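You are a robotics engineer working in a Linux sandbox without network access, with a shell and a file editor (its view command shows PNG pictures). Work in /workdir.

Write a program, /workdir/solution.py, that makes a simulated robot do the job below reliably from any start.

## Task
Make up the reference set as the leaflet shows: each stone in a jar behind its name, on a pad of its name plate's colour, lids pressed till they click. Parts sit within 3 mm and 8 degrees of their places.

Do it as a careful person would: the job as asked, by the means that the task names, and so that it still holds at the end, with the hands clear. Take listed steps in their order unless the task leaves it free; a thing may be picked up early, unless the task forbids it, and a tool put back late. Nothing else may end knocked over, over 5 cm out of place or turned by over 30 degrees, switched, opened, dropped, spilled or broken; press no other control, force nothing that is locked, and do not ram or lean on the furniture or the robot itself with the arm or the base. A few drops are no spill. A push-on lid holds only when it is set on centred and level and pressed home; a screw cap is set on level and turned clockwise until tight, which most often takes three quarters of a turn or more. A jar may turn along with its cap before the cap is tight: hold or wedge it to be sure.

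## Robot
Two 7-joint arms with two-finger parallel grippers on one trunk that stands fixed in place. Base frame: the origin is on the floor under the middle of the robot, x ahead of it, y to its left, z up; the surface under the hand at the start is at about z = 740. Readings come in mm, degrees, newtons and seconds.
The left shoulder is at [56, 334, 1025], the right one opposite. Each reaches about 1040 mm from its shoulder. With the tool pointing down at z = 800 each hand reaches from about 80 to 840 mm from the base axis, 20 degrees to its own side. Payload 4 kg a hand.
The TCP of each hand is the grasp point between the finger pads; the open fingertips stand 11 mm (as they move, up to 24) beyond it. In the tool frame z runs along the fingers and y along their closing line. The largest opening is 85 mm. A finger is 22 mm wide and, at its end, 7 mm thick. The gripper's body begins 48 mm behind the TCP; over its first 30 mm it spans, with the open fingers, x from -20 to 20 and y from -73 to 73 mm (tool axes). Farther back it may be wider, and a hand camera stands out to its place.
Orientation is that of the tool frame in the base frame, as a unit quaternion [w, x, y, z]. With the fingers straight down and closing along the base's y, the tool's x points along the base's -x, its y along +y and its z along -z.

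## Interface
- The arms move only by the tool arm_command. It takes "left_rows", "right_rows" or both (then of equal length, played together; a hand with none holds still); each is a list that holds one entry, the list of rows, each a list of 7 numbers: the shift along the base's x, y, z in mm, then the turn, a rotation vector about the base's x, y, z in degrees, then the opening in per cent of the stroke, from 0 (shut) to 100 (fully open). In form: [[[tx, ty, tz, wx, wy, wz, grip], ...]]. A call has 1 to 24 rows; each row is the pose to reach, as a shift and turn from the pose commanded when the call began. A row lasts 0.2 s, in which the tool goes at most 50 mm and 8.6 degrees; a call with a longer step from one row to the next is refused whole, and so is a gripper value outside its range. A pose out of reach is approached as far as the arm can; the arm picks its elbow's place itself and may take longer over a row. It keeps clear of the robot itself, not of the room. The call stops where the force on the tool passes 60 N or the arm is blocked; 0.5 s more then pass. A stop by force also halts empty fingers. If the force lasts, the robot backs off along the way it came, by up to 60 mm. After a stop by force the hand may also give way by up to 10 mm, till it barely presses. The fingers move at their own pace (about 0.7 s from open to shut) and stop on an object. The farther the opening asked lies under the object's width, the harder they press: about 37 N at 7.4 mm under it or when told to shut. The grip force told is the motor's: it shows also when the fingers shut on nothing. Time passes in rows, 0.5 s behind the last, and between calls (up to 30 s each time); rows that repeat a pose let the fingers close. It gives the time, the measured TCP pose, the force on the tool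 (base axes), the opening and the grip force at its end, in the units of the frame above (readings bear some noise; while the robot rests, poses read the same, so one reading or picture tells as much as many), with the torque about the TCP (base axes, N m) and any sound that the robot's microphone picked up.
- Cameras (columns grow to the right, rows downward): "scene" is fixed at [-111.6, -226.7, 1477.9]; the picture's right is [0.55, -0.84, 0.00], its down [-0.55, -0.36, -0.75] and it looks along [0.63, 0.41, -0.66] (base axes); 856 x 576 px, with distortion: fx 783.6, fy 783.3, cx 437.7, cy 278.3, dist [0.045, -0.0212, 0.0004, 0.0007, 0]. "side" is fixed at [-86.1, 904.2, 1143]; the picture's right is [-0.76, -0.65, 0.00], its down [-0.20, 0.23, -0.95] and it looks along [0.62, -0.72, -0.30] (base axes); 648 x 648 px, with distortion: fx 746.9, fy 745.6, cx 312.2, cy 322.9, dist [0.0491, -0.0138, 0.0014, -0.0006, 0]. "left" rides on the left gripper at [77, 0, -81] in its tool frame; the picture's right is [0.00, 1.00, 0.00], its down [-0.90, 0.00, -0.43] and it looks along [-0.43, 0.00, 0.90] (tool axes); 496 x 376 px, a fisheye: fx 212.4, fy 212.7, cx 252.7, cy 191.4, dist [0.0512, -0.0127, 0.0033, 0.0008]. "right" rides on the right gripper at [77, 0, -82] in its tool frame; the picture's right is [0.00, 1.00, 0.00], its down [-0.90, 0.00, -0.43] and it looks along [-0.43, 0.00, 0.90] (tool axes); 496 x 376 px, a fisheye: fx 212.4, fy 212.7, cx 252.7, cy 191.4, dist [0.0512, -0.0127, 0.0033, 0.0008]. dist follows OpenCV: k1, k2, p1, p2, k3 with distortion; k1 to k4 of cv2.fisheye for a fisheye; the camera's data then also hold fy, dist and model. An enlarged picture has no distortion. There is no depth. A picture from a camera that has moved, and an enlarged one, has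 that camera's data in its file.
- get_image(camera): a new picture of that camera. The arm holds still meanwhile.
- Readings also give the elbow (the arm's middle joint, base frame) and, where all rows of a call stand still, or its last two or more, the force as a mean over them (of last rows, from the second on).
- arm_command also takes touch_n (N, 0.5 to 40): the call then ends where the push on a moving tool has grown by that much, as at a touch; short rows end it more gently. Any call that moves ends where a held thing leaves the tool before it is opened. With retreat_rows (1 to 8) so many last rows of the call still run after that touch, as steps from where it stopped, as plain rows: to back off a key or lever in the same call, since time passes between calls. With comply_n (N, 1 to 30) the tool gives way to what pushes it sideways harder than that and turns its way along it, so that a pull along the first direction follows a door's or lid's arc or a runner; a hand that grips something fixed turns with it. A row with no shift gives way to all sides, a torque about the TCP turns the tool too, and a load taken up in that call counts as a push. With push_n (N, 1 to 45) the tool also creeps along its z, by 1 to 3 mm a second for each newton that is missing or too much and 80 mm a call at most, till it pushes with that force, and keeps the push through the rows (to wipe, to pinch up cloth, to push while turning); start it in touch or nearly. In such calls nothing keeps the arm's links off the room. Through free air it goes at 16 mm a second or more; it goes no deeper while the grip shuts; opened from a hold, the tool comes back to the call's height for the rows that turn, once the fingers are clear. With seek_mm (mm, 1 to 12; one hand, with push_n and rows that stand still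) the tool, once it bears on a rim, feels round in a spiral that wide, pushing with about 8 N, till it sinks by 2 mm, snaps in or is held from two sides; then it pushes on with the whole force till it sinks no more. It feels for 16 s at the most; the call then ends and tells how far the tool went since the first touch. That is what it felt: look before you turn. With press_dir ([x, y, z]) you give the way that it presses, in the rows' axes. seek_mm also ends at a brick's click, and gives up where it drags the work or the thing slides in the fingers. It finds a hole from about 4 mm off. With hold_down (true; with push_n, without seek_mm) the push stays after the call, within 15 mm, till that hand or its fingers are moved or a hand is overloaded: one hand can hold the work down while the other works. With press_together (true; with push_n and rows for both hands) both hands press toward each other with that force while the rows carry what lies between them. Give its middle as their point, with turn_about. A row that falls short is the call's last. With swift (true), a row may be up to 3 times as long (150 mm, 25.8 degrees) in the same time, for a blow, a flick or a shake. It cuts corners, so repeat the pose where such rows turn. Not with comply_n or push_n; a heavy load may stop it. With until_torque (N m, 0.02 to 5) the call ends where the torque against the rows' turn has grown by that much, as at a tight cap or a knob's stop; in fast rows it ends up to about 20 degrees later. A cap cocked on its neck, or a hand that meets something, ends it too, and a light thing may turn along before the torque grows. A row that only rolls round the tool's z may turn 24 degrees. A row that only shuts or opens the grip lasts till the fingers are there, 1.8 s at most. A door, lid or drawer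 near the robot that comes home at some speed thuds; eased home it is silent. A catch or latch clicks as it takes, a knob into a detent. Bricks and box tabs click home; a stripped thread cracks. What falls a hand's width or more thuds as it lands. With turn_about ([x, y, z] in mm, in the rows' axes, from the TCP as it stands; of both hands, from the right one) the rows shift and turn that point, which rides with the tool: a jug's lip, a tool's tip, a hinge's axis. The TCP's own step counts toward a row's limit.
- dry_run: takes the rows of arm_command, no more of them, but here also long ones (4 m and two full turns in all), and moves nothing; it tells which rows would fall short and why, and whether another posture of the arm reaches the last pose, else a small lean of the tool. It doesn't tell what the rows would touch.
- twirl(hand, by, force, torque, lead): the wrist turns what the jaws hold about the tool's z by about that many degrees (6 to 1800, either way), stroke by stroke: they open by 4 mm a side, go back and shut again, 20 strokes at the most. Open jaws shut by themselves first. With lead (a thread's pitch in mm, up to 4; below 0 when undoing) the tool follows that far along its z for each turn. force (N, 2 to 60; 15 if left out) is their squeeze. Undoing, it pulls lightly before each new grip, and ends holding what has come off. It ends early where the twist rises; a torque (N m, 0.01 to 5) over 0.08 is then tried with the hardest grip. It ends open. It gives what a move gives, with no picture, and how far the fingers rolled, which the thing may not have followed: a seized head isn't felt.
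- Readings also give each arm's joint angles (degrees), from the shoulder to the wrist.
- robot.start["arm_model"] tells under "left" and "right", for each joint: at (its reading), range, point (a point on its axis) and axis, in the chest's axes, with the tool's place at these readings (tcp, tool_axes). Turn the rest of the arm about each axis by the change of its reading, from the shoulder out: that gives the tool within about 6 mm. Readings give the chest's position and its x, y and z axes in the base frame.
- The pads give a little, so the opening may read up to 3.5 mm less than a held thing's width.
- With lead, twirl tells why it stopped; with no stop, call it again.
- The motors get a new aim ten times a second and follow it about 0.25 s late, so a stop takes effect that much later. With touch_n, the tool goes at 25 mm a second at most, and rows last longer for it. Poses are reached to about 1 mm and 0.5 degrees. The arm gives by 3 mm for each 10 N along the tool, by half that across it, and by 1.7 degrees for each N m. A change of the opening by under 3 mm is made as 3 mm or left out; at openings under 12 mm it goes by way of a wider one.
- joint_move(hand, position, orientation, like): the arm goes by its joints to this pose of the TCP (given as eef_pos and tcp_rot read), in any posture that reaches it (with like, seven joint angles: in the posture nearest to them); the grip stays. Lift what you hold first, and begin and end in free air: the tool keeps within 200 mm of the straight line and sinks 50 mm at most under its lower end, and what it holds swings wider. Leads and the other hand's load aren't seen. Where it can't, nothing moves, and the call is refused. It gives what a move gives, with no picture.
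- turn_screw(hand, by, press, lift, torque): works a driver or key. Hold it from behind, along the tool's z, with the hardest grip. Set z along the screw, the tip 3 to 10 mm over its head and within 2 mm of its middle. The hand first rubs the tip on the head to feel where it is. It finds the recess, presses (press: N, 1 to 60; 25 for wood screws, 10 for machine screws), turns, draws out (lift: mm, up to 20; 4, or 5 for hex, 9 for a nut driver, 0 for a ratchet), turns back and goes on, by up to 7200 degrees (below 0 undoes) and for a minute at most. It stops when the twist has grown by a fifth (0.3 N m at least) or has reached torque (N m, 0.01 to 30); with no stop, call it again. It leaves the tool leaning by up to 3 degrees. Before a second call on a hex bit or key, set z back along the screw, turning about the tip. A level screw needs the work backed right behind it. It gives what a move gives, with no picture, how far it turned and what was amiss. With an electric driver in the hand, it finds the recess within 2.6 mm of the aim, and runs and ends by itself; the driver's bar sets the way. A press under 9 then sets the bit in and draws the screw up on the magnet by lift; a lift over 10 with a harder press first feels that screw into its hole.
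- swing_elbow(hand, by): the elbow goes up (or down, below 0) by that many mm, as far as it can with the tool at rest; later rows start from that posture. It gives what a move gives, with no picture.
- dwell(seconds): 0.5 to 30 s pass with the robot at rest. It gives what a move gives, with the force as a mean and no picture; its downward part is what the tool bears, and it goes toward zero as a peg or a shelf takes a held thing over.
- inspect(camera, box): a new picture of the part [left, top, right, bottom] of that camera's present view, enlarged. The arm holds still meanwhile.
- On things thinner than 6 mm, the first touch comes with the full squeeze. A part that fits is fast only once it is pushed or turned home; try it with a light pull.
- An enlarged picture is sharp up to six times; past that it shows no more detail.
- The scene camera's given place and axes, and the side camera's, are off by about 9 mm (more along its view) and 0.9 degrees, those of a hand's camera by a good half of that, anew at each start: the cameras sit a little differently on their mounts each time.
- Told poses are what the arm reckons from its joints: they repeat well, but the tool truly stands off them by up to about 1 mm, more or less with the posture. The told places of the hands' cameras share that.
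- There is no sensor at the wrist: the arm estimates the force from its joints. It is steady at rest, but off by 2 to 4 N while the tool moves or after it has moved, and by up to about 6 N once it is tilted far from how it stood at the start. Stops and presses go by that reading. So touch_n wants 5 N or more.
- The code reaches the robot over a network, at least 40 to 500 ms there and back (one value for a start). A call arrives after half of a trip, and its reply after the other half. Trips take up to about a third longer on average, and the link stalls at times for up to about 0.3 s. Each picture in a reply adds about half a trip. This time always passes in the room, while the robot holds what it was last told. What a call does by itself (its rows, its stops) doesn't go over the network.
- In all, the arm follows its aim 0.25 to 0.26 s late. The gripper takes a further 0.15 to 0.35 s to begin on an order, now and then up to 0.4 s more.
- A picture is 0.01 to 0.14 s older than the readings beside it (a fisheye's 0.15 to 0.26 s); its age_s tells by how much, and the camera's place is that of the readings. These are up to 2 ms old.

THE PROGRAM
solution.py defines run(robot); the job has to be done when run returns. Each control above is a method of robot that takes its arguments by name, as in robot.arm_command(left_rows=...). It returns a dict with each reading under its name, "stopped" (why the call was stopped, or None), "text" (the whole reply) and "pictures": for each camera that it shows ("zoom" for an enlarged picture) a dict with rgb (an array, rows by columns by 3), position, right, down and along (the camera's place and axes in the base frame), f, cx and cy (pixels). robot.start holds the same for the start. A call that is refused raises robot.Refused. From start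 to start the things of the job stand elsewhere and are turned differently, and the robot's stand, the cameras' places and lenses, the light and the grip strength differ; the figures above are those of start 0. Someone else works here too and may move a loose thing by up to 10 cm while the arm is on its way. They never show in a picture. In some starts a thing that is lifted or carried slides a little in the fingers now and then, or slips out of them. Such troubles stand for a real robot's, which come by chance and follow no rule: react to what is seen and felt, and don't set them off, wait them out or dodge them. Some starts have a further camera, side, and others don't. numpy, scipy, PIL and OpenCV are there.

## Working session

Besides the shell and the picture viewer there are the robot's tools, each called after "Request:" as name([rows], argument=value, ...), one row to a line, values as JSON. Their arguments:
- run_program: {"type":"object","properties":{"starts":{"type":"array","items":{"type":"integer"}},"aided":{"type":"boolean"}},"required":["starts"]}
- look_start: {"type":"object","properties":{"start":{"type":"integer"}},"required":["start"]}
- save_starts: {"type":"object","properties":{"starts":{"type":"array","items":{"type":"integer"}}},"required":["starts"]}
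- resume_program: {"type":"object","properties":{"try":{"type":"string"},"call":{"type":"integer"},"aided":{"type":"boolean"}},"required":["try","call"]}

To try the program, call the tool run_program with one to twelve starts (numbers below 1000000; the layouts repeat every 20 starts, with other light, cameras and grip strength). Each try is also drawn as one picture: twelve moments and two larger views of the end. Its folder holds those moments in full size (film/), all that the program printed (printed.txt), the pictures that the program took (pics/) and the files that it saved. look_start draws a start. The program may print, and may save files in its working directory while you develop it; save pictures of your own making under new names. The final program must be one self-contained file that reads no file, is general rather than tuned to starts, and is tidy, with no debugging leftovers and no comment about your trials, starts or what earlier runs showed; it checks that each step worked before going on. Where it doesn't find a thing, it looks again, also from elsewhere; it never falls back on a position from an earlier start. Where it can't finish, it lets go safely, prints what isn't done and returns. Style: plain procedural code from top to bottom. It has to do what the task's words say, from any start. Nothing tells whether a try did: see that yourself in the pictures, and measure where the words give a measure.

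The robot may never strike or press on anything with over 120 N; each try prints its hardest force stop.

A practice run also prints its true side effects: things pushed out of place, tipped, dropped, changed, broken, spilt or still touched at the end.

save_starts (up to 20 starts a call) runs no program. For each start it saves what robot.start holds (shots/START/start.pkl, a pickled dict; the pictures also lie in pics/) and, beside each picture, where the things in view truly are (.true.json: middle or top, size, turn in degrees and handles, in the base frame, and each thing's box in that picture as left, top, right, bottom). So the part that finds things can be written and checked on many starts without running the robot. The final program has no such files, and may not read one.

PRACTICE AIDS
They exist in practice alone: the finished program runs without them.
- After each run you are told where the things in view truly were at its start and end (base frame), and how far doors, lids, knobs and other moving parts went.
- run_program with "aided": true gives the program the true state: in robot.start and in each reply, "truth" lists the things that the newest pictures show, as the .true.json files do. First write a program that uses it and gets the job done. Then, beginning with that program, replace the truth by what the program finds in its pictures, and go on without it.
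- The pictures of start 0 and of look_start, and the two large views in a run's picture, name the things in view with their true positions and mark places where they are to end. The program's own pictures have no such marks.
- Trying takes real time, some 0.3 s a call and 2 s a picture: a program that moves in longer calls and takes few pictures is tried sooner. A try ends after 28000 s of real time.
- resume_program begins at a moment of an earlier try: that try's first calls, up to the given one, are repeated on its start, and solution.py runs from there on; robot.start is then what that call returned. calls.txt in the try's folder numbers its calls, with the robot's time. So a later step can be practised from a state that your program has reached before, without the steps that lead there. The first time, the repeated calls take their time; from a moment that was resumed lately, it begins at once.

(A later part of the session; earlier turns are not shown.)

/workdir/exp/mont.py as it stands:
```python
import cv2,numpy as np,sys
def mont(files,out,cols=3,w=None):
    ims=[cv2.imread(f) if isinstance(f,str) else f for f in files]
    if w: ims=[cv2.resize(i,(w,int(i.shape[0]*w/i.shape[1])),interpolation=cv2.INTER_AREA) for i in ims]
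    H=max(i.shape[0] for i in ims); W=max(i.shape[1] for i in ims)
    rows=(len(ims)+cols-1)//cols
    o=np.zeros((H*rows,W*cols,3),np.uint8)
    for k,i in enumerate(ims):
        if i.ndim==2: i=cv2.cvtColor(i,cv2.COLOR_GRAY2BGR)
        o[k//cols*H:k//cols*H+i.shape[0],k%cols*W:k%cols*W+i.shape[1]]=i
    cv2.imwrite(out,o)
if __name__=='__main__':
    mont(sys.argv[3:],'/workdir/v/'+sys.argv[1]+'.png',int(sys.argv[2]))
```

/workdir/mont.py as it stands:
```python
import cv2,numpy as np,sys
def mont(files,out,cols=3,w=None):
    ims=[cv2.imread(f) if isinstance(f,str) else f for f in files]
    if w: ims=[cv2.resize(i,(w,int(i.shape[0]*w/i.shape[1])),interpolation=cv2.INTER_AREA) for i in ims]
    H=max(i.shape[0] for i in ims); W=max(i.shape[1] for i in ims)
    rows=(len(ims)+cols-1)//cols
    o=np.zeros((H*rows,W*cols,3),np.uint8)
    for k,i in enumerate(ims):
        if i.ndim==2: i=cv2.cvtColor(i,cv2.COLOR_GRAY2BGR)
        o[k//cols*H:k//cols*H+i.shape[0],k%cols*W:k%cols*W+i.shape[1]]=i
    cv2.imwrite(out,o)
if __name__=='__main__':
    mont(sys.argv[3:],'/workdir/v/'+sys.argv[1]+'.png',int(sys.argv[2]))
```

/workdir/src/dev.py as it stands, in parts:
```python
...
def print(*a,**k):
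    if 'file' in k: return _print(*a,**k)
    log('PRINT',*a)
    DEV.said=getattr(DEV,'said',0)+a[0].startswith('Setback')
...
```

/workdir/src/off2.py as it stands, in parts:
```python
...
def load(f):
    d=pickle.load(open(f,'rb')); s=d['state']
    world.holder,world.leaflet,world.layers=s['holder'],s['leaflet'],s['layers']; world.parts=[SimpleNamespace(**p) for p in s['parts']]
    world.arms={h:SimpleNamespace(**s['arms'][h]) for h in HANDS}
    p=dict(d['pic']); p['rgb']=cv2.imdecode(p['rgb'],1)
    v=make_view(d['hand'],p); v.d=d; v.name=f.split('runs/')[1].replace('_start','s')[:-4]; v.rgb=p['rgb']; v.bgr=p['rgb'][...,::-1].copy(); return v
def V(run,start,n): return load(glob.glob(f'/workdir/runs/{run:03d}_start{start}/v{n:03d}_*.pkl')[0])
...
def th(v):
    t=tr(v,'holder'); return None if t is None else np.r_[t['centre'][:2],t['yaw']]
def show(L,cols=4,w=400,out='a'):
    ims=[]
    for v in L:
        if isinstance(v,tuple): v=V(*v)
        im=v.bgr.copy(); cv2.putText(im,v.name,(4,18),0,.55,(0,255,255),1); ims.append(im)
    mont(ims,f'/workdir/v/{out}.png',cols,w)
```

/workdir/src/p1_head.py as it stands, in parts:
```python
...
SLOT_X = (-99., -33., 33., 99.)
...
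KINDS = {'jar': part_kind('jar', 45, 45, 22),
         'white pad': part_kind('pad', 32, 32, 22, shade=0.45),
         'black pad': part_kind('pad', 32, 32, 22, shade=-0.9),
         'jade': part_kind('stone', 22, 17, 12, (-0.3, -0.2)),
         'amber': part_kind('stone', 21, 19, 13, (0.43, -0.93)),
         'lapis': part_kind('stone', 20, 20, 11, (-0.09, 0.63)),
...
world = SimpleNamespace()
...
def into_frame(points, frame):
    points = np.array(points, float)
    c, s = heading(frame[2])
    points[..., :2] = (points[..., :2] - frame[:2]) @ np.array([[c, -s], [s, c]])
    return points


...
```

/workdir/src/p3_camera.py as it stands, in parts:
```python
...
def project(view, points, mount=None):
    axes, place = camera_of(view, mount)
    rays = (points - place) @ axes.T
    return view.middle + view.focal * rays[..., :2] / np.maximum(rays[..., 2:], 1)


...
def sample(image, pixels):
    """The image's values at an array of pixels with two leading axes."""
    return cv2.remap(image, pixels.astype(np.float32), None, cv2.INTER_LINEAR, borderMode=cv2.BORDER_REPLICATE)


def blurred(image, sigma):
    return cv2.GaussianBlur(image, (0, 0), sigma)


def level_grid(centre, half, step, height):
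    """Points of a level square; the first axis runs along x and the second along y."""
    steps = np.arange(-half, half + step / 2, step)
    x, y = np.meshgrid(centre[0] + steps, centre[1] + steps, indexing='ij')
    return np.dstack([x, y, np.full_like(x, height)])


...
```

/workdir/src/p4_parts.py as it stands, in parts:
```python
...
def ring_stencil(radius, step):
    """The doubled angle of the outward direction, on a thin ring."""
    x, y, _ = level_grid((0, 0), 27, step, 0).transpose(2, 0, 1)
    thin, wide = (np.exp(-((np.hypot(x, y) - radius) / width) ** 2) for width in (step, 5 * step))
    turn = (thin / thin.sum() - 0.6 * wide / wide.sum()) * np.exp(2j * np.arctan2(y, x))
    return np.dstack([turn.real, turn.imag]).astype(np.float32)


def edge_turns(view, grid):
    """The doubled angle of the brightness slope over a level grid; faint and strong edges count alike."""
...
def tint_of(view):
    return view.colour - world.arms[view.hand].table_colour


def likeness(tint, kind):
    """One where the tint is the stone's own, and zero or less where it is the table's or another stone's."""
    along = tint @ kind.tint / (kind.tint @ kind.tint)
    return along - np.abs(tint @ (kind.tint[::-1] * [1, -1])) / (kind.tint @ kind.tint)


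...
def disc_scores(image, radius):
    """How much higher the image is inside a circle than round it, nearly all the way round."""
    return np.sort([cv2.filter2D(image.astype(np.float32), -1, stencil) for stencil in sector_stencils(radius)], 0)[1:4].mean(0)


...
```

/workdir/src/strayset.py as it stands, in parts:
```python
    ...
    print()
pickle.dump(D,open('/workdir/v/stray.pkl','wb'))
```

Request:
run_program(starts=[100,103], aided=true)

```text
start 100: the program ran to its end; ended at 698 s after 488 calls; force stops 0; side effects: none; picture: runs/026_start100/film.png
truly, at the start (base frame, mm): jar holder middle [422.0, 216.0, 752.0], turned -122.0 degrees; gem jar middle [441.0, 442.0, 751.0], turned -95.0 degrees; jar pad middle [577.0, 219.0, 751.0], turned 5.0 degrees; jade stone middle [525.0, -60.0, 746.0], turned -58.0 degrees; gem jar middle [470.0, 544.0, 751.0], turned -93.0 degrees; jar pad middle [615.0, 357.0, 751.0], turned -90.0 degrees; amber stone middle [584.0, 145.0, 746.0], turned 90.0 degrees; gem jar middle [514.0, 413.0, 751.0], turned -88.0 degrees; jar pad middle [640.0, 138.0, 751.0], turned -22.0 degrees; lapis stone middle [430.0, 38.0, 745.0], turned -47.0 degrees; gem jar middle [577.0, 540.0, 751.0], turned -103.0 degrees; jar pad middle [573.0, 298.0, 751.0], turned -121.0 degrees; agate stone middle [470.0, -31.0, 746.0], turned 6.0 degrees; jar lid middle [400.0, -41.0, 752.0], turned -128.0 degrees; jar lid middle [680.0, -113.0, 752.0], turned -65.0 degrees; jar lid middle [588.0, -79.0, 752.0], turned -84.0 degrees
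truly, at the end (base frame, mm): jar holder middle [423.0, 216.0, 752.0], turned -122.0 degrees; gem jar middle [449.0, 238.0, 767.0], turned -117.0 degrees; jar pad middle [483.0, 295.0, 771.0], turned 154.0 degrees; jade stone middle [483.0, 294.0, 784.0], turned -122.0 degrees; gem jar middle [414.0, 182.0, 767.0], turned 96.0 degrees; jar pad middle [379.0, 125.0, 771.0], turned -99.0 degrees; amber stone middle [449.0, 238.0, 784.0], turned 59.0 degrees; gem jar middle [484.0, 295.0, 767.0], turned -110.0 degrees; jar pad middle [414.0, 183.0, 771.0], turned -176.0 degrees; lapis stone middle [414.0, 182.0, 783.0], turned 133.0 degrees; gem jar middle [379.0, 126.0, 767.0], turned 85.0 degrees; jar pad middle [449.0, 239.0, 771.0], turned -136.0 degrees; agate stone middle [379.0, 126.0, 784.0], turned -122.0 degrees; jar lid middle [414.0, 182.0, 784.0], turned -179.0 degrees; jar lid middle [449.0, 238.0, 784.0], turned 13.0 degrees; jar lid middle [379.0, 126.0, 784.0], turned -86.0 degrees
[4, 4, 4, 4] setbacks 0

start 103: the program ran to its end; ended at 760 s after 508 calls; force stops 0; side effects: none; picture: runs/026_start103/film.png
truly, at the start (base frame, mm): jar holder middle [630.0, 209.0, 752.0], turned -90.0 degrees; gem jar middle [497.0, 328.0, 751.0], turned -64.0 degrees; jar pad middle [712.0, 291.0, 751.0], turned 101.0 degrees; jade stone middle [691.0, 24.0, 746.0], turned -119.0 degrees; gem jar middle [523.0, 496.0, 751.0], turned -111.0 degrees; jar pad middle [709.0, 405.0, 751.0], turned -77.0 degrees; amber stone middle [524.0, 179.0, 746.0], turned -75.0 degrees; gem jar middle [642.0, 434.0, 751.0], turned 152.0 degrees; jar pad middle [725.0, 149.0, 751.0], turned -91.0 degrees; lapis stone middle [648.0, -3.0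, 745.0], turned -38.0 degrees; gem jar middle [727.0, 536.0, 751.0], turned -86.0 degrees; jar pad middle [720.0, 215.0, 751.0], turned -56.0 degrees; agate stone middle [528.0, 6.0, 746.0], turned -6.0 degrees; jar lid middle [472.0, 10.0, 752.0], turned -88.0 degrees; jar lid middle [606.0, -75.0, 752.0], turned 96.0 degrees; jar lid middle [715.0, -58.0, 752.0], turned -65.0 degrees
truly, at the end (base frame, mm): jar holder middle [630.0, 209.0, 752.0], turned -90.0 degrees; gem jar middle [640.0, 242.0, 767.0], turned -53.0 degrees; jar pad middle [640.0, 176.0, 771.0], turned 79.0 degrees; jade stone middle [641.0, 307.0, 784.0], turned -90.0 degrees; gem jar middle [640.0, 176.0, 767.0], turned -112.0 degrees; jar pad middle [641.0, 111.0, 771.0], turned -169.0 degrees; amber stone middle [640.0, 242.0, 784.0], turned -90.0 degrees; gem jar middle [641.0, 308.0, 767.0], turned 152.0 degrees; jar pad middle [640.0, 308.0, 771.0], turned 77.0 degrees; lapis stone middle [640.0, 176.0, 783.0], turned -131.0 degrees; gem jar middle [640.0, 110.0, 767.0], turned 34.0 degrees; jar pad middle [640.0, 242.0, 771.0], turned -59.0 degrees; agate stone middle [640.0, 111.0, 784.0], turned 89.0 degrees; jar lid middle [641.0, 308.0, 784.0], turned -128.0 degrees; jar lid middle [640.0, 242.0, 784.0], turned 86.0 degrees; jar lid middle [640.0, 110.0, 784.0], turned -86.0 degrees
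[4, 4, 4, 4] setbacks 0
```

```bash
cd /workdir/runs; cat 025_start100/printed.txt | head; python3 - <<'E'
import re
for d in ('025_start100',):
    L=[l.split() for l in open(d+'/calls.txt')]
    t=0;s=''
    for l in L:
        n,tt,name=int(l[0]),float(l[1]),l[3]
        s+= (f'{tt-t:.1f} ' if name=='arm_command' else f'[{n}{name[0]}] ' )
        t=tt
    print(s[s.index('[12'):][:6000])
E
```

```text
JADE: done
AMBER: done
LAPIS: done
AGATE: done
[12i] 3.5 1.6 [15i] 2.1 [17i] 2.5 [19i] 2.1 [21i] 1.7 1.4 [24i] 2.4 1.2 [27i] 1.7 1.6 [30i] 3.1 [32i] 1.5 1.9 [35i] 3.3 [37i] 1.7 1.6 [40i] 3.3 [42i] 1.7 1.8 [45i] 5.9 1.9 1.8 3.2 1.4 2.1 3.2 4.7 1.6 [55i] 1.7 1.5 [58i] 3.1 [60i] 1.5 1.8 [63i] 3.3 [65i] 1.7 1.5 [68i] 3.3 [70i] 1.8 1.8 [73i] 4.8 1.4 [76i] 5.6 3.2 1.2 [80i] 1.7 1.5 [83i] 3.1 [85i] 1.7 1.9 [88i] 3.1 [90i] 1.5 1.7 [93i] 3.3 [95i] 1.7 1.4 [98i] 4.1 1.8 2.6 1.2 1.4 5.6 4.3 1.6 1.6 [108i] 1.8 1.7 [111i] 1.4 2.6 2.2 1.2 1.3 2.0 [118i] [119i] 1.3 2.0 [122i] 1.7 1.5 1.4 [126i] [127i] 1.7 2.1 [130i] 2.0 1.6 [133i] 1.5 2.4 2.2 1.2 1.4 2.3 [140i] [141i] 1.4 2.0 [144i] 1.6 1.4 1.5 [148i] [149i] 1.8 2.8 [152i] 1.8 1.6 [155i] 1.4 2.7 2.1 1.2 1.5 5.0 1.7 [163i] [164i] 1.4 2.1 [167i] 1.7 1.4 1.5 [171i] [172i] 2.4 5.0 1.6 [176j] 2.1 1.6 [179i] 1.8 1.6 [182i] 1.5 2.4 2.2 1.2 1.4 5.1 1.6 [190i] [191i] 1.4 2.0 [194i] 1.7 1.4 5.0 3.3 [199i] [200i] 1.8 2.8 [203i] 2.1 1.6 [206i] 1.4 2.6 1.6 1.7 1.2 1.5 2.0 [214i] 1.3 2.1 [217i] 1.8 1.4 1.5 [221i] [222i] 1.7 2.0 [225i] 1.9 1.6 [228i] 1.3 2.4 1.8 1.8 1.2 1.4 2.3 [236i] 1.3 1.9 [239i] 1.9 1.4 1.5 [243i] [244i] 1.7 2.6 [247i] 1.9 1.6 [250i] 1.3 2.4 1.7 1.6 1.2 1.5 5.0 2.2 [259i] 1.3 2.1 [262i] 1.9 1.5 1.4 [266i] [267i] 1.7 2.8 [270i] 1.8 1.7 [273i] 1.4 2.4 1.6 1.9 1.2 1.3 1.5 3.0 [282i] 1.3 1.9 [285i] 1.7 1.5 5.0 3.3 [290i] [291i] 1.8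 2.6 [294i] 2.0 1.8 [297i] 4.5 [299i] 1.6 2.2 1.9 1.2 1.4 3.1 [306i] 1.4 1.6 [309i] 1.7 1.2 1.5 [313i] [314i] 1.7 2.3 [317i] 1.8 1.6 [320i] 1.9 [322i] 1.6 2.4 1.9 1.2 1.5 2.2 [329i] 1.4 1.6 [332i] 1.7 1.2 1.4 [336i] [337i] 1.7 2.1 [340i] 1.8 1.6 [343i] 1.6 2.2 1.8 1.3 1.4 3.1 [350i] 1.3 1.6 [353i] 1.7 1.3 1.4 [357i] [358i] 1.8 2.2 [361i] 1.8 1.6 [364i] 1.5 [366i] 1.5 2.2 1.6 1.2 1.5 2.4 [373i] 1.3 1.7 [376i] 1.7 1.3 1.4 [380i] [381i] 2.3 3.3 2.9 1.7 [386i] 1.8 1.6 [389i] 1.5 2.8 2.4 1.2 1.4 3.7 [396i] [397i] 1.4 1.8 [400i] 1.8 1.4 2.7 [404i] [405i] 1.9 1.4 1.3 2.2 1.4 1.6 1.3 1.2 1.6 3.0 [416i] 1.8 1.8 [419i] 1.4 2.8 2.1 1.3 1.4 2.7 [426i] [427i] 1.4 1.8 [430i] 1.6 1.4 1.5 [434i] [435i] 2.3 1.5 1.3 2.2 1.4 1.6 1.6 1.3 1.2 1.7 3.2 [447i] 2.0 1.9 [450i] 1.4 2.8 2.1 1.3 1.4 3.5 [457i] [458i] 1.3 1.7 [461i] 1.5 1.4 1.5 [465i] [466i] 2.1 1.5 1.2 2.3 1.4 1.6 1.6 1.3 1.2 1.6 3.1 [478i] 1.9 1.9 [481i] 1.4 2.9 2.1 1.2 1.5 2.8 [488i] [489i] 1.3 1.7 [492i] 1.7 1.5 1.4 [496i] [497i] 2.1 1.5 1.2 2.2 1.4 1.6 1.7 1.2 1.2 2.1 4.2 
```

```bash
cd /workdir; cat > solution.py <<'E'
def run(robot):
    print([l[:230] for l in robot.start['text'].split('\n') if not l.startswith(('chest',)) and 'joint' not in l and 'elbow' not in l])
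E
grep -h -i "stopped" runs/0{18,19,20,21,22,23,24,26}_*/log.txt | cut -c1-150 | sort | uniq | head -20
```

```text
10.8 #7    stopped stopped in row 3 (left hand): the held thing left the tool; the commanded pose is now the measured one
103.3 #65    stopped stopped in row 3 (left hand): the held thing left the tool; the commanded pose is now the measured one
105.4 #66    stopped stopped in row 3 (left hand): the held thing left the tool; the commanded pose is now the measured one
1051.7 #594 PRINT Setback: the right hand was stopped: injected drop
106.4 #71    stopped stopped in row 3 (left hand): the held thing left the tool; the commanded pose is now the measured one
107.2 #67    stopped stopped in row 3 (left hand): the force on the tool passed its limit at 60 N (the readings are from after the 
108.5 #69    stopped stopped in row 3 (left hand): the held thing left the tool; the commanded pose is now the measured one
108.6 #72    stopped stopped in row 3 (left hand): the held thing left the tool; the commanded pose is now the measured one
11.7 #8    stopped stopped in row 3 (left hand): the held thing left the tool; the commanded pose is now the measured one
114.4 #71    stopped stopped in row 3 (left hand): the held thing left the tool; the commanded pose is now the measured one
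116.6 #74    stopped stopped in row 6 (left hand): the held thing left the tool; the commanded pose is now the measured one
119.2 #75    stopped stopped in row 3 (left hand): the held thing left the tool; the commanded pose is now the measured one
123.1 #68    stopped stopped in row 3 (left hand): the held thing left the tool; the commanded pose is now the measured one
126.3 #83    stopped stopped in row 3 (left hand): the held thing left the tool; the commanded pose is now the measured one
129.0 #81    stopped stopped in row 3 (left hand): the held thing left the tool; the commanded pose is now the measured one
13.1 #8    stopped stopped in row 3 (left hand): the held thing left the tool; the commanded pose is now the measured one
135.1 #84    stopped stopped in row 3 (left hand): the held thing left the tool; the commanded pose is now the measured one
135.5 #75    stopped stopped in row 3 (left hand): the held thing left the tool; the commanded pose is now the measured one
136.1 #90    stopped stopped in row 3 (left hand): the held thing left the tool; the commanded pose is now the measured one
137.8 #76    stopped stopped in row 3 (left hand): the held thing left the tool; the commanded pose is now the measured one
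```

Request:
resume_program(try="025_start100", call=278)

```text
start 100: the program ran to its end; ended at 418 s after 0 calls; force stops 1, the hardest at 60 N; side effects: ref pad is still touched; picture: runs/027_start100/film.png
truly, at the start (base frame, mm): jar holder middle [422.0, 216.0, 752.0], turned -122.0 degrees; gem jar middle [441.0, 442.0, 751.0], turned -95.0 degrees; jar pad middle [577.0, 219.0, 751.0], turned 5.0 degrees; jade stone middle [525.0, -60.0, 746.0], turned -58.0 degrees; gem jar middle [470.0, 544.0, 751.0], turned -93.0 degrees; jar pad middle [615.0, 357.0, 751.0], turned -90.0 degrees; amber stone middle [584.0, 145.0, 746.0], turned 90.0 degrees; gem jar middle [514.0, 413.0, 751.0], turned -88.0 degrees; jar pad middle [640.0, 138.0, 751.0], turned -22.0 degrees; lapis stone middle [430.0, 38.0, 745.0], turned -47.0 degrees; gem jar middle [577.0, 540.0, 751.0], turned -103.0 degrees; jar pad middle [573.0, 298.0, 751.0], turned -121.0 degrees; agate stone middle [470.0, -31.0, 746.0], turned 6.0 degrees; jar lid middle [400.0, -41.0, 752.0], turned -128.0 degrees; jar lid middle [680.0, -113.0, 752.0], turned -65.0 degrees; jar lid middle [588.0, -79.0, 752.0], turned -84.0 degrees
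truly, at the end (base frame, mm): jar holder middle [346.0, 206.0, 752.0], turned -122.0 degrees; gem jar middle [408.0, 284.0, 767.0], turned -127.0 degrees; jar pad middle [407.0, 284.0, 771.0], turned 2.0 degrees; jade stone middle [525.0, -60.0, 746.0], turned -58.0 degrees; gem jar middle [337.0, 172.0, 767.0], turned 84.0 degrees; jar pad middle [615.0, 357.0, 751.0], turned -90.0 degrees; amber stone middle [584.0, 145.0, 746.0], turned 90.0 degrees; gem jar middle [372.0, 228.0, 767.0], turned -101.0 degrees; jar pad middle [337.0, 173.0, 771.0], turned -173.0 degrees; lapis stone middle [430.0, 38.0, 745.0], turned -47.0 degrees; gem jar middle [301.0, 117.0, 767.0], turned 74.0 degrees; jar pad middle [372.0, 228.0, 771.0], turned -136.0 degrees; agate stone middle [470.0, -31.0, 746.0], turned 6.0 degrees; jar lid middle [400.0, -41.0, 752.0], turned -128.0 degrees; jar lid middle [680.0, -113.0, 752.0], turned -65.0 degrees; jar lid middle [588.0, -79.0, 752.0], turned -84.0 degrees
['time: 417.5', 'left_eef_pos: [615.1, 357.0, 772.0]', 'left_tcp_rot: [0.002, 0.907, 0.422, 0.0]', 'left_ft_force: [-0.1, 3.1, 1.5]', 'left_mean force: [-0.08, 3.13, 1.56]', 'left_torque: [-0.35, 0.0, 0.2]', 'left_finger_gap: 29.3', 'left_finger_force: 2.3', 'right_eef_pos: [479.9, -479.2, 1029.6]', 'right_tcp_rot: [0.002, 0.291, 0.957, 0.0]', 'right_ft_force: [-0.3, -0.1, 0.7]', 'right_mean force: [-0.21, -0.2, 0.74]', 'right_torque: [0.07, 0.07, 0.03]', 'right_finger_gap: 85.3', 'right_finger_force: 0.0', 'stops so far: 1, the hardest at 60 N']
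```

```bash
cd /workdir; cp final_v1.py solution.py; grep -h -o "passed its limit at [0-9]* N" runs/*/log.txt | sort | uniq -c; for r in 019 020 021 022 023 024 026; do echo $r $(cat runs/${r}_*/log.txt | grep -c "grip h") $(cat runs/${r}_*/log.txt | grep -c "stopped in row 3.*held thing") $(cat runs/${r}_*/log.txt | grep -c "steady hold"); done; grep -h "steady hold" runs/02[2-6]_*/log.txt runs/025*/printed.txt | awk '{print $NF}' | sort | uniq -c; cat src/padstat.py; grep -B3 -A3 "steady hold" runs/022_*/log.txt | cut -c1-170 | head -50
```

```text
     13 passed its limit at 60 N
019 0 86 0
020 146 11 1
021 2 0 0
022 179 14 3
023 100 5 0
024 160 4 2
026 34 4 0
      3 jar
      1 lapis
      1 lid
      4 pad
import glob,sys,numpy as np
np.set_printoptions(suppress=True,precision=1,linewidth=200)
R={}
for f in sorted(glob.glob(f'/workdir/runs/{sys.argv[1]}_*/log.txt')):
    for l in open(f):
        w=l.split()
        if '#' in l: continue
        x=[float(eval(a)) for a in w[1:]]; R.setdefault(w[0],[]).append(x)
for k,A in R.items():
    A=np.array(A); ok=A[:,1]==0; print(k,len(A),'stops',(A[:,:2]>0).sum(0),'lost',(A[:,8]<-3).sum(),'grip',np.percentile(A[:,2],[0,50,100]),np.percentile(A[:,3],[0,50,100]),'after',np.percentile(A[ok,4],[0,50,100]),np.percentile(A[ok,5],[0,50,100]),'x',np.abs(A[ok,6]).max(),'z',np.percentile(A[ok,8],[0,50]),'tilt',A[:,9].max())
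runs/022_start27/log.txt-285.8 #191  pick left black pad [553.2  247.18] 0
runs/022_start27/log.txt-293.3 #197    measure v61 [0.   0.11 0.  ] score 0.50 (array([ 0.47, -0.53,  0.  ]), -86.0, 0)
runs/022_start27/log.txt-297.5 #199    lower short -0.1 h32.3 gap 46.0/0.1 F[-1.1, 0.1, 1.1]
runs/022_start27/log.txt:303.3 #203 PRINT Setback: the fingers did not get a steady hold of the black pad
runs/022_start27/log.txt-303.3 #203  recover ('left', array([552.3 , 245.3 , 772.4 ,   9.87,  -0.02,   0.23]), None)
runs/022_start27/log.txt-307.8 #207  look_round v62 [552.3 245.3] aga[349,-16] amb[440,77] bla[610,198] bla[630,282] jad[613,-35] lap[469,0] lid[482,-195] lid[569,-244] l
runs/022_start27/log.txt-307.8 #207 == black pad 1
--
runs/022_start30/log.txt-287.6 #205    measure v64 [-1.07  1.17  0.  ] score 0.48 (array([-0.28,  0.78,  0.  ]), -72.0, 0)
runs/022_start30/log.txt-291.6 #207    lower short -0.3 h32.1 gap 45.6/0.1 F[0.8, 1.9, 0.6]
runs/022_start30/log.txt-293.5 #209    stopped stopped in row 3 (left hand): the held thing left the tool; the commanded pose is now the measured one
runs/022_start30/log.txt:299.9 #212 PRINT Setback: the fingers did not get a steady hold of the black pad
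runs/022_start30/log.txt-299.9 #212  recover ('left', array([637.3 , 144.1 , 772.  , 109.95,   0.  ,   0.  ]), None)
runs/022_start30/log.txt-304.3 #216  look_round v65 [637.3 144.1] aga[467,-88] amb[455,40] bla[637,143] bla[630,372] jad[435,-40] lap[612,-48] lid[428,-183] lid[633,-117]
runs/022_start30/log.txt-304.3 #216 == black pad 1
--
runs/022_start35/log.txt-292.2 #201    lower short 0.0 h32.4 gap 45.7/0.1 F[0.0, 2.6, 0.5]
runs/022_start35/log.txt-293.6 #203    stopped stopped in row 3 (left hand): the held thing left the tool; the commanded pose is now the measured one
runs/022_start35/log.txt-295.6 #204    stopped stopped in row 3 (left hand): the held thing left the tool; the commanded pose is now the measured one
runs/022_start35/log.txt:301.6 #207 PRINT Setback: the fingers did not get a steady hold of the black pad
runs/022_start35/log.txt-301.6 #207  recover ('left', array([639.4 , 151.5 , 772.8 , 219.88,   0.39,   0.26]), None)
runs/022_start35/log.txt-306.1 #211  look_round v63 [639.4 151.5] aga[497,-95] amb[489,-33] bla[641,152] bla[639,230] jad[549,-111] lap[661,38] lid[416,-64] lid[614,-100]
runs/022_start35/log.txt-306.1 #211 == black pad 1
```

```bash
cd /workdir; for f in runs/0{16,17,18,20,21,22,24,26}_*/log.txt; do grep -H -B2 -A0 -E "no longer in the hand|was stopped: stopped.*held thing" $f 2>/dev/null | cut -c6-190 | grep -v PRINT; done | head -40; python3 -c "
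import pickle
D=pickle.load(open('v/stray.pkl','rb')); print(len(D))
seen=set()
for s,n,name,out in D:
    o=[x[1:] for x in out if (s,tuple(x[1]),x[2]) not in seen and ((abs(x[1][0])<170 and abs(x[1][1])<80) or x[3]>3)]
    for x in out: seen.add((s,tuple(x[1]),x[2]))
    if o: print(s,n,name,o,end=' | ')
"
```

```text
017_start0/log.txt-253.7 #136    lower short 13.9 h61.8 gap 35.5/0.1 F[-0.2, 1.0, 1.1]
017_start0/log.txt-272.8 #138    lower short 12.6 h60.5 gap 36.0/0.1 F[-0.1, 1.1, 2.8]
017_start1/log.txt-160.6 #111    stopped stopped in row 5 (left hand): the held thing left the tool; the commanded pose is now the measured one
017_start1/log.txt-162.2 #111    GO FAILED left [520.99 107.56 823.3   19.06   0.     0.  ] [531.8  212.5  823.    27.07   0.14  -0.08] [-10.0, 45.7, -39.4, 94.9, 34.8, 52.4, 110.1] ["l
017_start15/log.txt-278.2 #201    stopped stopped in row 4 (left hand): the held thing left the tool; the commanded pose is now the measured one
017_start15/log.txt-279.5 #201    GO FAILED left [639.2  152.1  828.5   49.8    0.1    0.05] [638.6  152.5  828.2   49.8    0.1    0.05] [23.1, 51.7, 13.0, 67.2, -11.5, 62.5, 120.7] ["l

017_start15/log.txt-313.1 #228    stopped stopped in row 4 (left hand): the held thing left the tool; the commanded pose is now the measured one
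017_start15/log.txt-314.3 #228    GO FAILED left [637.9  228.1  829.5   49.9    0.1   -0.21] [637.9  228.7  830.1   49.9   -0.01  -0.26] [14.7, 48.8, 9.6, 72.5, -8.6, 59.2, 126.2] ["lef
017_start15/log.txt-314.3 #228  put_down left [588. 216.]

017_start15/log.txt-333.4 #244    stopped stopped in row 3 (left hand): the held thing left the tool; the commanded pose is now the measured one
017_start15/log.txt-335.2 #244  grip h34.9 gap 28.4/1.9 F[-1.8, 1.4, -0.3] [-0.  0.  0.]
017_start17/log.txt-328.5 #216    stopped stopped in row 4 (left hand): the held thing left the tool; the commanded pose is now the measured one
017_start17/log.txt-329.9 #216    GO FAILED left [658.8  236.   828.8   60.    -0.06   0.1 ] [658.9 236.2 829.4  60.    0.    0. ] [-3.4, 54.6, -26.8, 65.9, 24.0, 64.6, 96.3] ["left joi

017_start17/log.txt-466.4 #308    stopped stopped in row 4 (left hand): the held thing left the tool; the commanded pose is now the measured one
017_start17/log.txt-468.2 #308    GO FAILED left [507.9  231.8  829.5   50.05   0.1    0.05] [507.9  232.2  829.8   50.05   0.05  -0.1 ] [-6.6, 39.0, -28.7, 100.8, 24.6, 46.4, 95.9] ["l

017_start17/log.txt-553.8 #365    stopped stopped in row 4 (left hand): the held thing left the tool; the commanded pose is now the measured one
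017_start17/log.txt-555.5 #365    GO FAILED left [508.2  232.6  829.5   49.8   -0.11  -0.3 ] [507.9  233.   829.5   49.8    0.14  -0.31] [-6.5, 38.9, -28.1, 101.0, 23.8, 46.0, 97.2] ["l
017_start3/log.txt-270.9 #173    stopped stopped in row 4 (left hand): the held thing left the tool; the commanded pose is now the measured one
017_start3/log.txt-272.0 #173    GO FAILED left [725.7  148.9  826.3   40.13  -0.07  -0.15] [726.1  149.1  826.5   40.13  -0.21  -0.44] [12.6, 65.3, -9.2, 37.4, 8.5, 77.3, 121.6] ["left

017_start3/log.txt-878.6 #560    stopped stopped in row 4 (left hand): the held thing left the tool; the commanded pose is now the measured one
017_start3/log.txt-879.8 #560    GO FAILED left [507.9  343.5  830.1  140.01  -0.08  -0.22] [508.   344.   830.9  139.87   0.14  -0.29] [11.2, 34.7, 19.2, 104.4, -15.7, 43.1, 56.4] ["le

017_start3/log.txt-964.8 #618    stopped stopped in row 4 (left hand): the held thing left the tool; the commanded pose is now the measured one
017_start3/log.txt-966.0 #618    GO FAILED left [508.5  344.1  830.1  140.01  -0.15  -0.07] [507.9  344.1  830.6  140.01   0.03  -0.25] [12.2, 35.0, 20.8, 104.3, -16.9, 43.6, 57.4] ["le

017_start3/log.txt-981.9 #631    stopped stopped in row 3 (left hand): the held thing left the tool; the commanded pose is now the measured one
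017_start3/log.txt-984.0 #631  grip h35.1 gap 28.3/1.6 F[0.9, 1.5, 1.2] [-0.27  0.    0.  ]
020_start20/log.txt-212.2 #136    stopped stopped in row 6 (left hand): the held thing left the tool; the commanded pose is now the measured one
020_start20/log.txt-214.1 #136    GO FAILED left [413.32 182.32 821.34 238.42   0.     0.  ] [455.8  457.   821.5   95.43  -0.15  -0.17] [-37.4, 35.8, -28.2, 109.8, 25.4, 40.3, 78.7] ["

020_start20/log.txt-395.8 #260    stopped stopped in row 4 (left hand): the held thing left the tool; the commanded pose is now the measured one
020_start20/log.txt-397.7 #260    GO FAILED left [640.29 138.7  827.    19.95   0.05   0.08] [640.   138.4  826.9   19.92  -0.11  -0.02] [6.0, 55.3, -27.1, 64.9, 24.5, 65.0, 126.9] ["le
020_start22/log.txt-227.4 #136    stopped stopped in row 5 (left hand): the held thing left the tool; the commanded pose is now the measured one
020_start22/log.txt-229.2 #136    GO FAILED left [541.22  37.93 821.4   55.02   0.     0.  ] [542.5  202.9  821.4   57.64  -0.27   0.25] [16.5, 40.0, 2.7, 93.4, -2.0, 46.7, 109.3] ["lef
022_start31/log.txt-371.7 #249    stopped stopped in row 4 (left hand): the held thing left the tool; the commanded pose is now the measured one
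68
40 129 lid [([105, -34], 37, 0)] | 40 138 lid [([54, 115], 12, 180)] | 41 89 amber [([-26, -31], 31, 0)] | 41 95 lapis [([99, 58], 5, 180)] | 41 102 agate [([-4, -13], 31, 0)] | 41 109 jade [([19, -26], 31, 0)] | 41 115 lapis [([101, -60], -13, 176)] | 42 114 lid [([3, -7], 48, 90)] | 42 120 lid [([35, 29], 47, 31)] | 44 62 jar [([-99, 10], 27, 0), ([-120, 77], 12, 4)] | 44 68 jar [([5, -23], 36, 0)] | 44 75 jar [([33, 10], 27, 0), ([-124, 77], 11, 0), ([7, -43], 36, 0)] | 44 85 lid [([-27, -29], 37, 0)] | 44 93 lid [([-53, 23], 37, 0), ([-82, 130], 12, 180)] | 45 64 black pad [([119, -23], 39, 14)] | 45 70 white pad [([73, -37], 36, 0)] | 45 77 jade [([35, 7], 26, 158)] | 45 83 amber [([94, 138], 7, 157)] | 45 89 lapis [([56, 63], 5, 0)] | 45 96 agate [([-72, 39], 31, 0)] | 46 46 jar [([49, 31], 36, 0)] | 46 52 jar [([-73, -37], 36, 0)] | 46 58 jar [([-21, -33], 36, 0)] | 46 64 lid [([-213, 0], 12, 180)] | 46 70 lid [([94, -44], 37, 0)] | 46 77 lid [([94, -107], 12, 180)] | 47 82 jade [([146, -96], 6, 158)] | 47 89 amber [([5, -56], 7, 158)] | 47 95 lapis [([153, 11], 5, 180)] | 47 101 agate [([-114, -94], 6, 156)] | 47 109 lapis [([32, 14], 44, 164)] | 47 116 agate [([-93, 76], 6, 156)] | 48 96 lapis [([73, -38], 30, 0)] | 48 103 agate [([-51, -26], 31, 0)] | 48 123 lid [([33, 132], 12, 180)] | 48 129 lid [([-106, 118], 12, 180)] | 48 135 lid [([-107, 122], 12, 180)] | 49 89 amber [([5, 7], 34, 130)] | 49 95 lapis [([59, 5], 33, 127)] | 49 101 agate [([-150, 96], 6, 156)] | 49 107 agate [([-155, 13], 7, 115)] | 49 129 lid [([-57, -25], 43, 17)] | 50 37 jar [([-149, 31], 22, 78)] | 50 43 jar [([131, -59], 22, 59)] | 50 49 jar [([131, -67], 22, 78), ([186, -21], 21, 136)] | 50 61 lid [([-54, 15], 39, 13)] | 51 83 jade [([61, 61], 6, 158)] | 51 90 amber [([-109, -36],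 31, 0)] | 51 102 agate [([-63, 18], 31, 180)] | 51 119 lapis [([-61, -6], 30, 0)] | 53 114 lid [([31, 25], 47, 30)] | 53 120 lid [([-7, -29], 37, 180)] | 53 135 lid [([-48, 12], 46, 27)] | 
```

```bash
cd /workdir/src; python3 - <<'E'
from off2 import *
show([(24,40,128),(24,42,119),(24,44,92),(24,49,128),(24,50,60),(24,53,113),(24,53,119),(24,53,134),(24,44,67),(24,46,45),(24,50,35),(24,50,43)],4,400)
E
```

```text
(no output)
```

View /workdir/v/a.png

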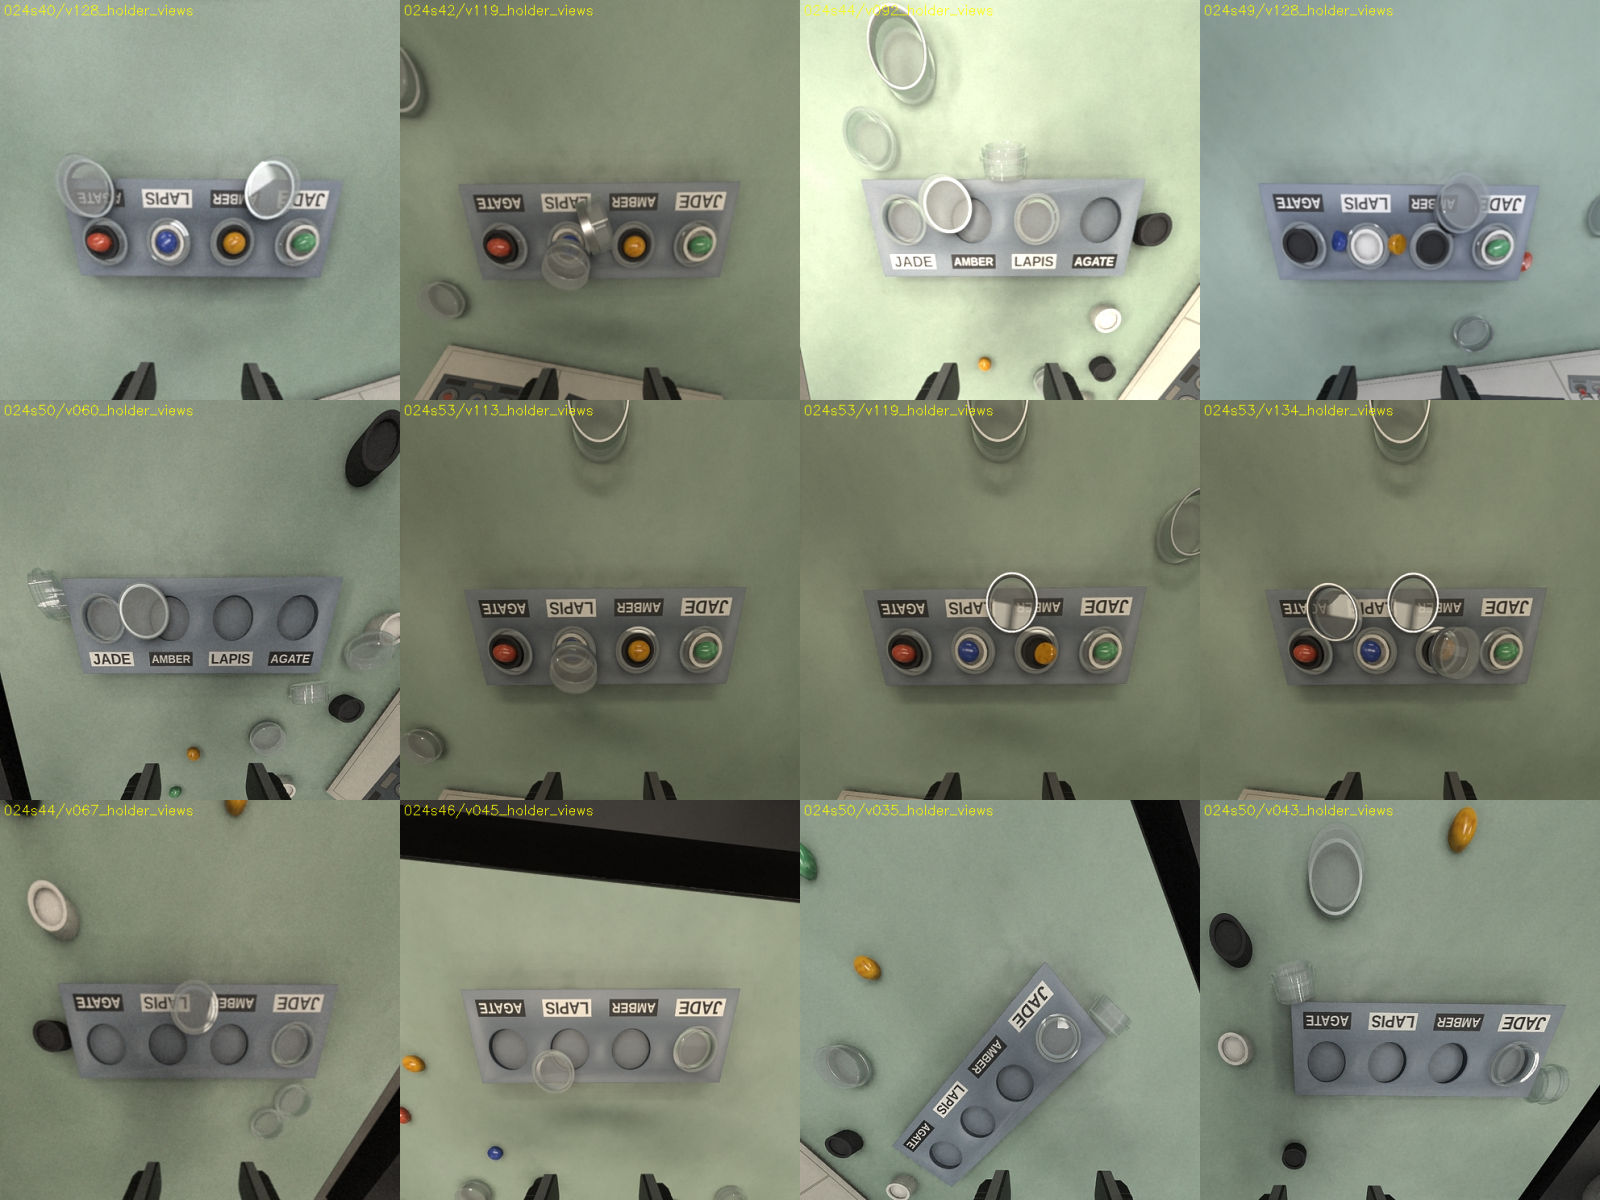

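```bash
cd /workdir/src; cat > t18.py <<'E'
from off2 import *
D=pickle.load(open('/workdir/v/stray.pkl','rb'))
STEP=2
def ring_votes(view, grid, radius):
    stencil=ring_stencil(radius,STEP); turns=edge_turns(view,grid)
    return sum(cv2.filter2D(turns[...,k],-1,stencil[...,k]) for k in (0,1))
def stray_scores(view, kind, height):
    grid=level_grid(world.holder,180,2,height); pixels=project(view,grid)
    if kind.family=='stone': return disc_scores(np.clip(likeness(sample(blurred(tint_of(view),1),pixels),kind),0,1),9)
    if kind.family=='pad': return disc_scores(np.sign(kind.shade)*sample(blurred(view.light,1),project(view,grid+[0,0,5])),16)
    return (ring_votes(view,grid+[0,0,8],RAD)+ring_votes(view,grid+[0,0,-8],RAD))/2
kinds=sys.argv[1].split(','); RAD=float(sys.argv[2]) if len(sys.argv)>2 else 22
for s,n,name,out in D:
    kind=KINDS[name]
    if kind.family not in kinds: continue
    vs=[V(24,s,k) for k in(n-2,n-1,n)]
    world.holder=th(vs[1]); t0=time.time()
    H=np.arange(27,52,3); grid=level_grid(world.holder,180,2,0); x,y,_=into_frame(grid,world.holder).transpose(2,0,1)
    S=np.array([np.mean([stray_scores(v,kind,h) for v in vs],0) for h in H])
    ok=(np.abs(x)<140)&(np.abs(y)<50)
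    if kind.family!='stone':
        for sx in SLOT_X: ok&=np.hypot(x-sx,y-10)>11
    S=S*ok; k,i,j=np.unravel_index(S.argmax(),S.shape)
    T=[o for o in out if o[2]>24 and not(o[2]==27 and o[3]==0)]
    e=min([(np.hypot(x[i,j]-o[1][0],y[i,j]-o[1][1]),H[k]-o[2],o[3]) for o in T],default=None)
    print(s,n,name,f'{S.max():.2f}',(round(x[i,j]),round(y[i,j]),int(H[k])),'none' if e is None else f'err {e[0]:.0f} {e[1]} tilt {e[2]}',[o[1:] for o in T] if e and e[0]>5 else '',end=' | ')
print(time.time()-t0)
E
python3 t18.py stone; echo; python3 t18.py pad; echo; python3 t18.py jar,lid
```

```text
41 83 jade 0.01 (139, -49, 30) none  | 41 89 amber 0.90 (-26, -32, 27) err 1 -4 tilt 0  | 41 95 lapis 0.24 (90, 50, 27) none  | 41 102 agate 0.91 (-6, -13, 30) err 2 -1 tilt 0  | 41 109 jade 0.90 (19, -27, 30) err 1 -1 tilt 0  | 41 115 lapis 0.09 (-1, -37, 27) none  | 45 77 jade 0.96 (36, 6, 30) err 1 4 tilt 158  | 45 83 amber 0.00 (51, -50, 51) none  | 45 89 lapis 0.09 (30, 50, 51) none  | 45 96 agate 0.86 (-71, 39, 30) err 1 -1 tilt 0  | 47 82 jade 0.00 (-15, 49, 48) none  | 47 89 amber 0.32 (17, -49, 39) none  | 47 95 lapis 0.41 (140, 12, 27) none  | 47 101 agate 0.02 (-99, 12, 42) none  | 47 109 lapis 0.80 (31, 15, 45) err 2 1 tilt 164  | 47 116 agate 0.02 (-97, 11, 48) none  | 47 125 agate 0.02 (-99, 12, 42) none  | 48 90 amber 0.00 (-37, -49, 48) none  | 48 96 lapis 0.83 (73, -37, 30) err 1 0 tilt 0  | 48 103 agate 0.91 (-51, -27, 30) err 2 -1 tilt 0  | 48 110 amber 0.00 (-99, -50, 51) none  | 48 117 amber 0.00 (-100, -48, 51) none  | 49 89 amber 0.96 (2, 9, 33) err 3 -1 tilt 130  | 49 95 lapis 0.77 (62, 6, 33) err 3 0 tilt 127  | 49 101 agate 0.02 (33, 10, 42) none  | 49 107 agate 0.29 (-139, 13, 30) none  | 51 83 jade 0.25 (35, 50, 51) none  | 51 90 amber 0.73 (-109, -36, 30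) err 1 -1 tilt 0  | 51 96 lapis 0.08 (122, 34, 30) none  | 51 102 agate 0.71 (-63, 18, 36) err 1 5 tilt 180  | 51 119 lapis 0.70 (-61, -6, 36) err 1 6 tilt 0  | 0.4512755870819092

45 64 black pad 0.79 (116, -21, 45) err 4 6 tilt 14  | 45 70 white pad 0.32 (74, -36, 39) err 1 3 tilt 0  | 0.4128100872039795

40 117 lid 0.22 (-107, 1, 27) none  | 40 123 lid 0.42 (-64, -33, 39) none  | 40 129 lid 0.41 (-64, -33, 39) err 169 2 tilt 0 [([105, -34], 37, 0)] | 40 138 lid 0.42 (-64, -33, 39) err 169 2 tilt 0 [([105, -34], 37, 0)] | 42 114 lid 0.21 (-106, 1, 27) err 110 -21 tilt 90 [([3, -7], 48, 90)] | 42 120 lid 0.24 (35, 31, 51) err 2 4 tilt 31  | 42 126 lid 0.24 (35, 33, 51) err 4 4 tilt 31  | Traceback (most recent call last):
  File "/workdir/src/t18.py", line 18, in <module>
    H=np.arange(27,52,3); grid=level_grid(world.holder,180,2,0); x,y,_=into_frame(grid,world.holder).transpose(2,0,1)
                               ~~~~~~~~~~^^^^^^^^^^^^^^^^^^^^^^
  File "/workdir/src/p3_camera.py", line 67, in level_grid
    x, y = np.meshgrid(centre[0] + steps, centre[1] + steps, indexing='ij')
                       ~~~~~~^^^
TypeError: 'NoneType' object is not subscriptable
```

```bash
cd /workdir/src; sed -i 's/world.holder=th(vs\[1\]); t0/world.holder=world.holder if th(vs[1]) is None else th(vs[1]); t0/; s/-10)>11/-10)>14/' t18.py; python3 t18.py jar,lid 22 | sed 's/err/e/g; s/tilt/t/g'
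```

```text
40 117 lid 0.20 (-112, 1, 33) none  | 40 123 lid 0.42 (-64, -33, 39) none  | 40 129 lid 0.41 (-64, -33, 39) e 169 2 t 0 [([105, -34], 37, 0)] | 40 138 lid 0.42 (-64, -33, 39) e 169 2 t 0 [([105, -34], 37, 0)] | 42 114 lid 0.17 (-86, 4, 51) e 90 3 t 90 [([3, -7], 48, 90)] | 42 120 lid 0.24 (35, 31, 51) e 2 4 t 31  | 42 126 lid 0.24 (35, 33, 51) e 4 4 t 31  | 42 135 lid 0.24 (40, 23, 51) none  | 44 62 jar 0.17 (-83, 4, 51) none  | 44 68 jar 0.23 (5, -22, 30) e 1 -6 t 0  | 44 75 jar 0.21 (8, -43, 27) e 1 -9 t 0  | 44 85 lid 0.41 (-26, -29, 36) e 1 -1 t 0  | 44 93 lid 0.46 (-52, 23, 36) e 1 -1 t 0  | 46 46 jar 0.28 (49, 32, 42) e 1 6 t 0  | 46 52 jar 0.28 (49, 32, 42) e 1 6 t 0  | 46 58 jar 0.29 (49, 32, 42) e 1 6 t 0  | 46 64 lid 0.34 (49, 32, 42) none  | 46 70 lid 0.41 (93, -42, 39) e 2 2 t 0  | 46 77 lid 0.35 (107, 29, 45) none  | 48 123 lid 0.17 (-86, 2, 51) none  | 48 129 lid 0.17 (-86, 2, 51) none  | 48 135 lid 0.18 (-86, 2, 51) none  | 49 117 lid 0.15 (23, -38, 42) none  | 49 123 lid 0.15 (-96, -37, 27) none  | 49 129 lid 0.24 (-59, -22, 36) e 4 -7 t 17  | 50 37 jar 0.16 (-83, 11, 51) none  | 50 43 jar 0.16 (-84, 5, 51) none  | 50 49 jar 0.17 (-83, 11, 51) none  | 50 61 lid 0.41 (-52, 16, 45) e 2 6 t 13  | 50 69 lid 0.41 (-52, 16, 45) e 2 6 t 13  | 53 108 lid 0.14 (-111, 1, 27) none  | 53 114 lid 0.25 (31, 30, 48) e 5 1 t 30  | 53 120 lid 0.34 (-8, -27, 42) e 2 5 t 180  | 53 126 lid 0.34 (-8, -27, 42) e 2 5 t 180  | 53 135 lid 0.35 (-8, -27, 42) e 2 5 t 180  | 0.35421252250671387
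```

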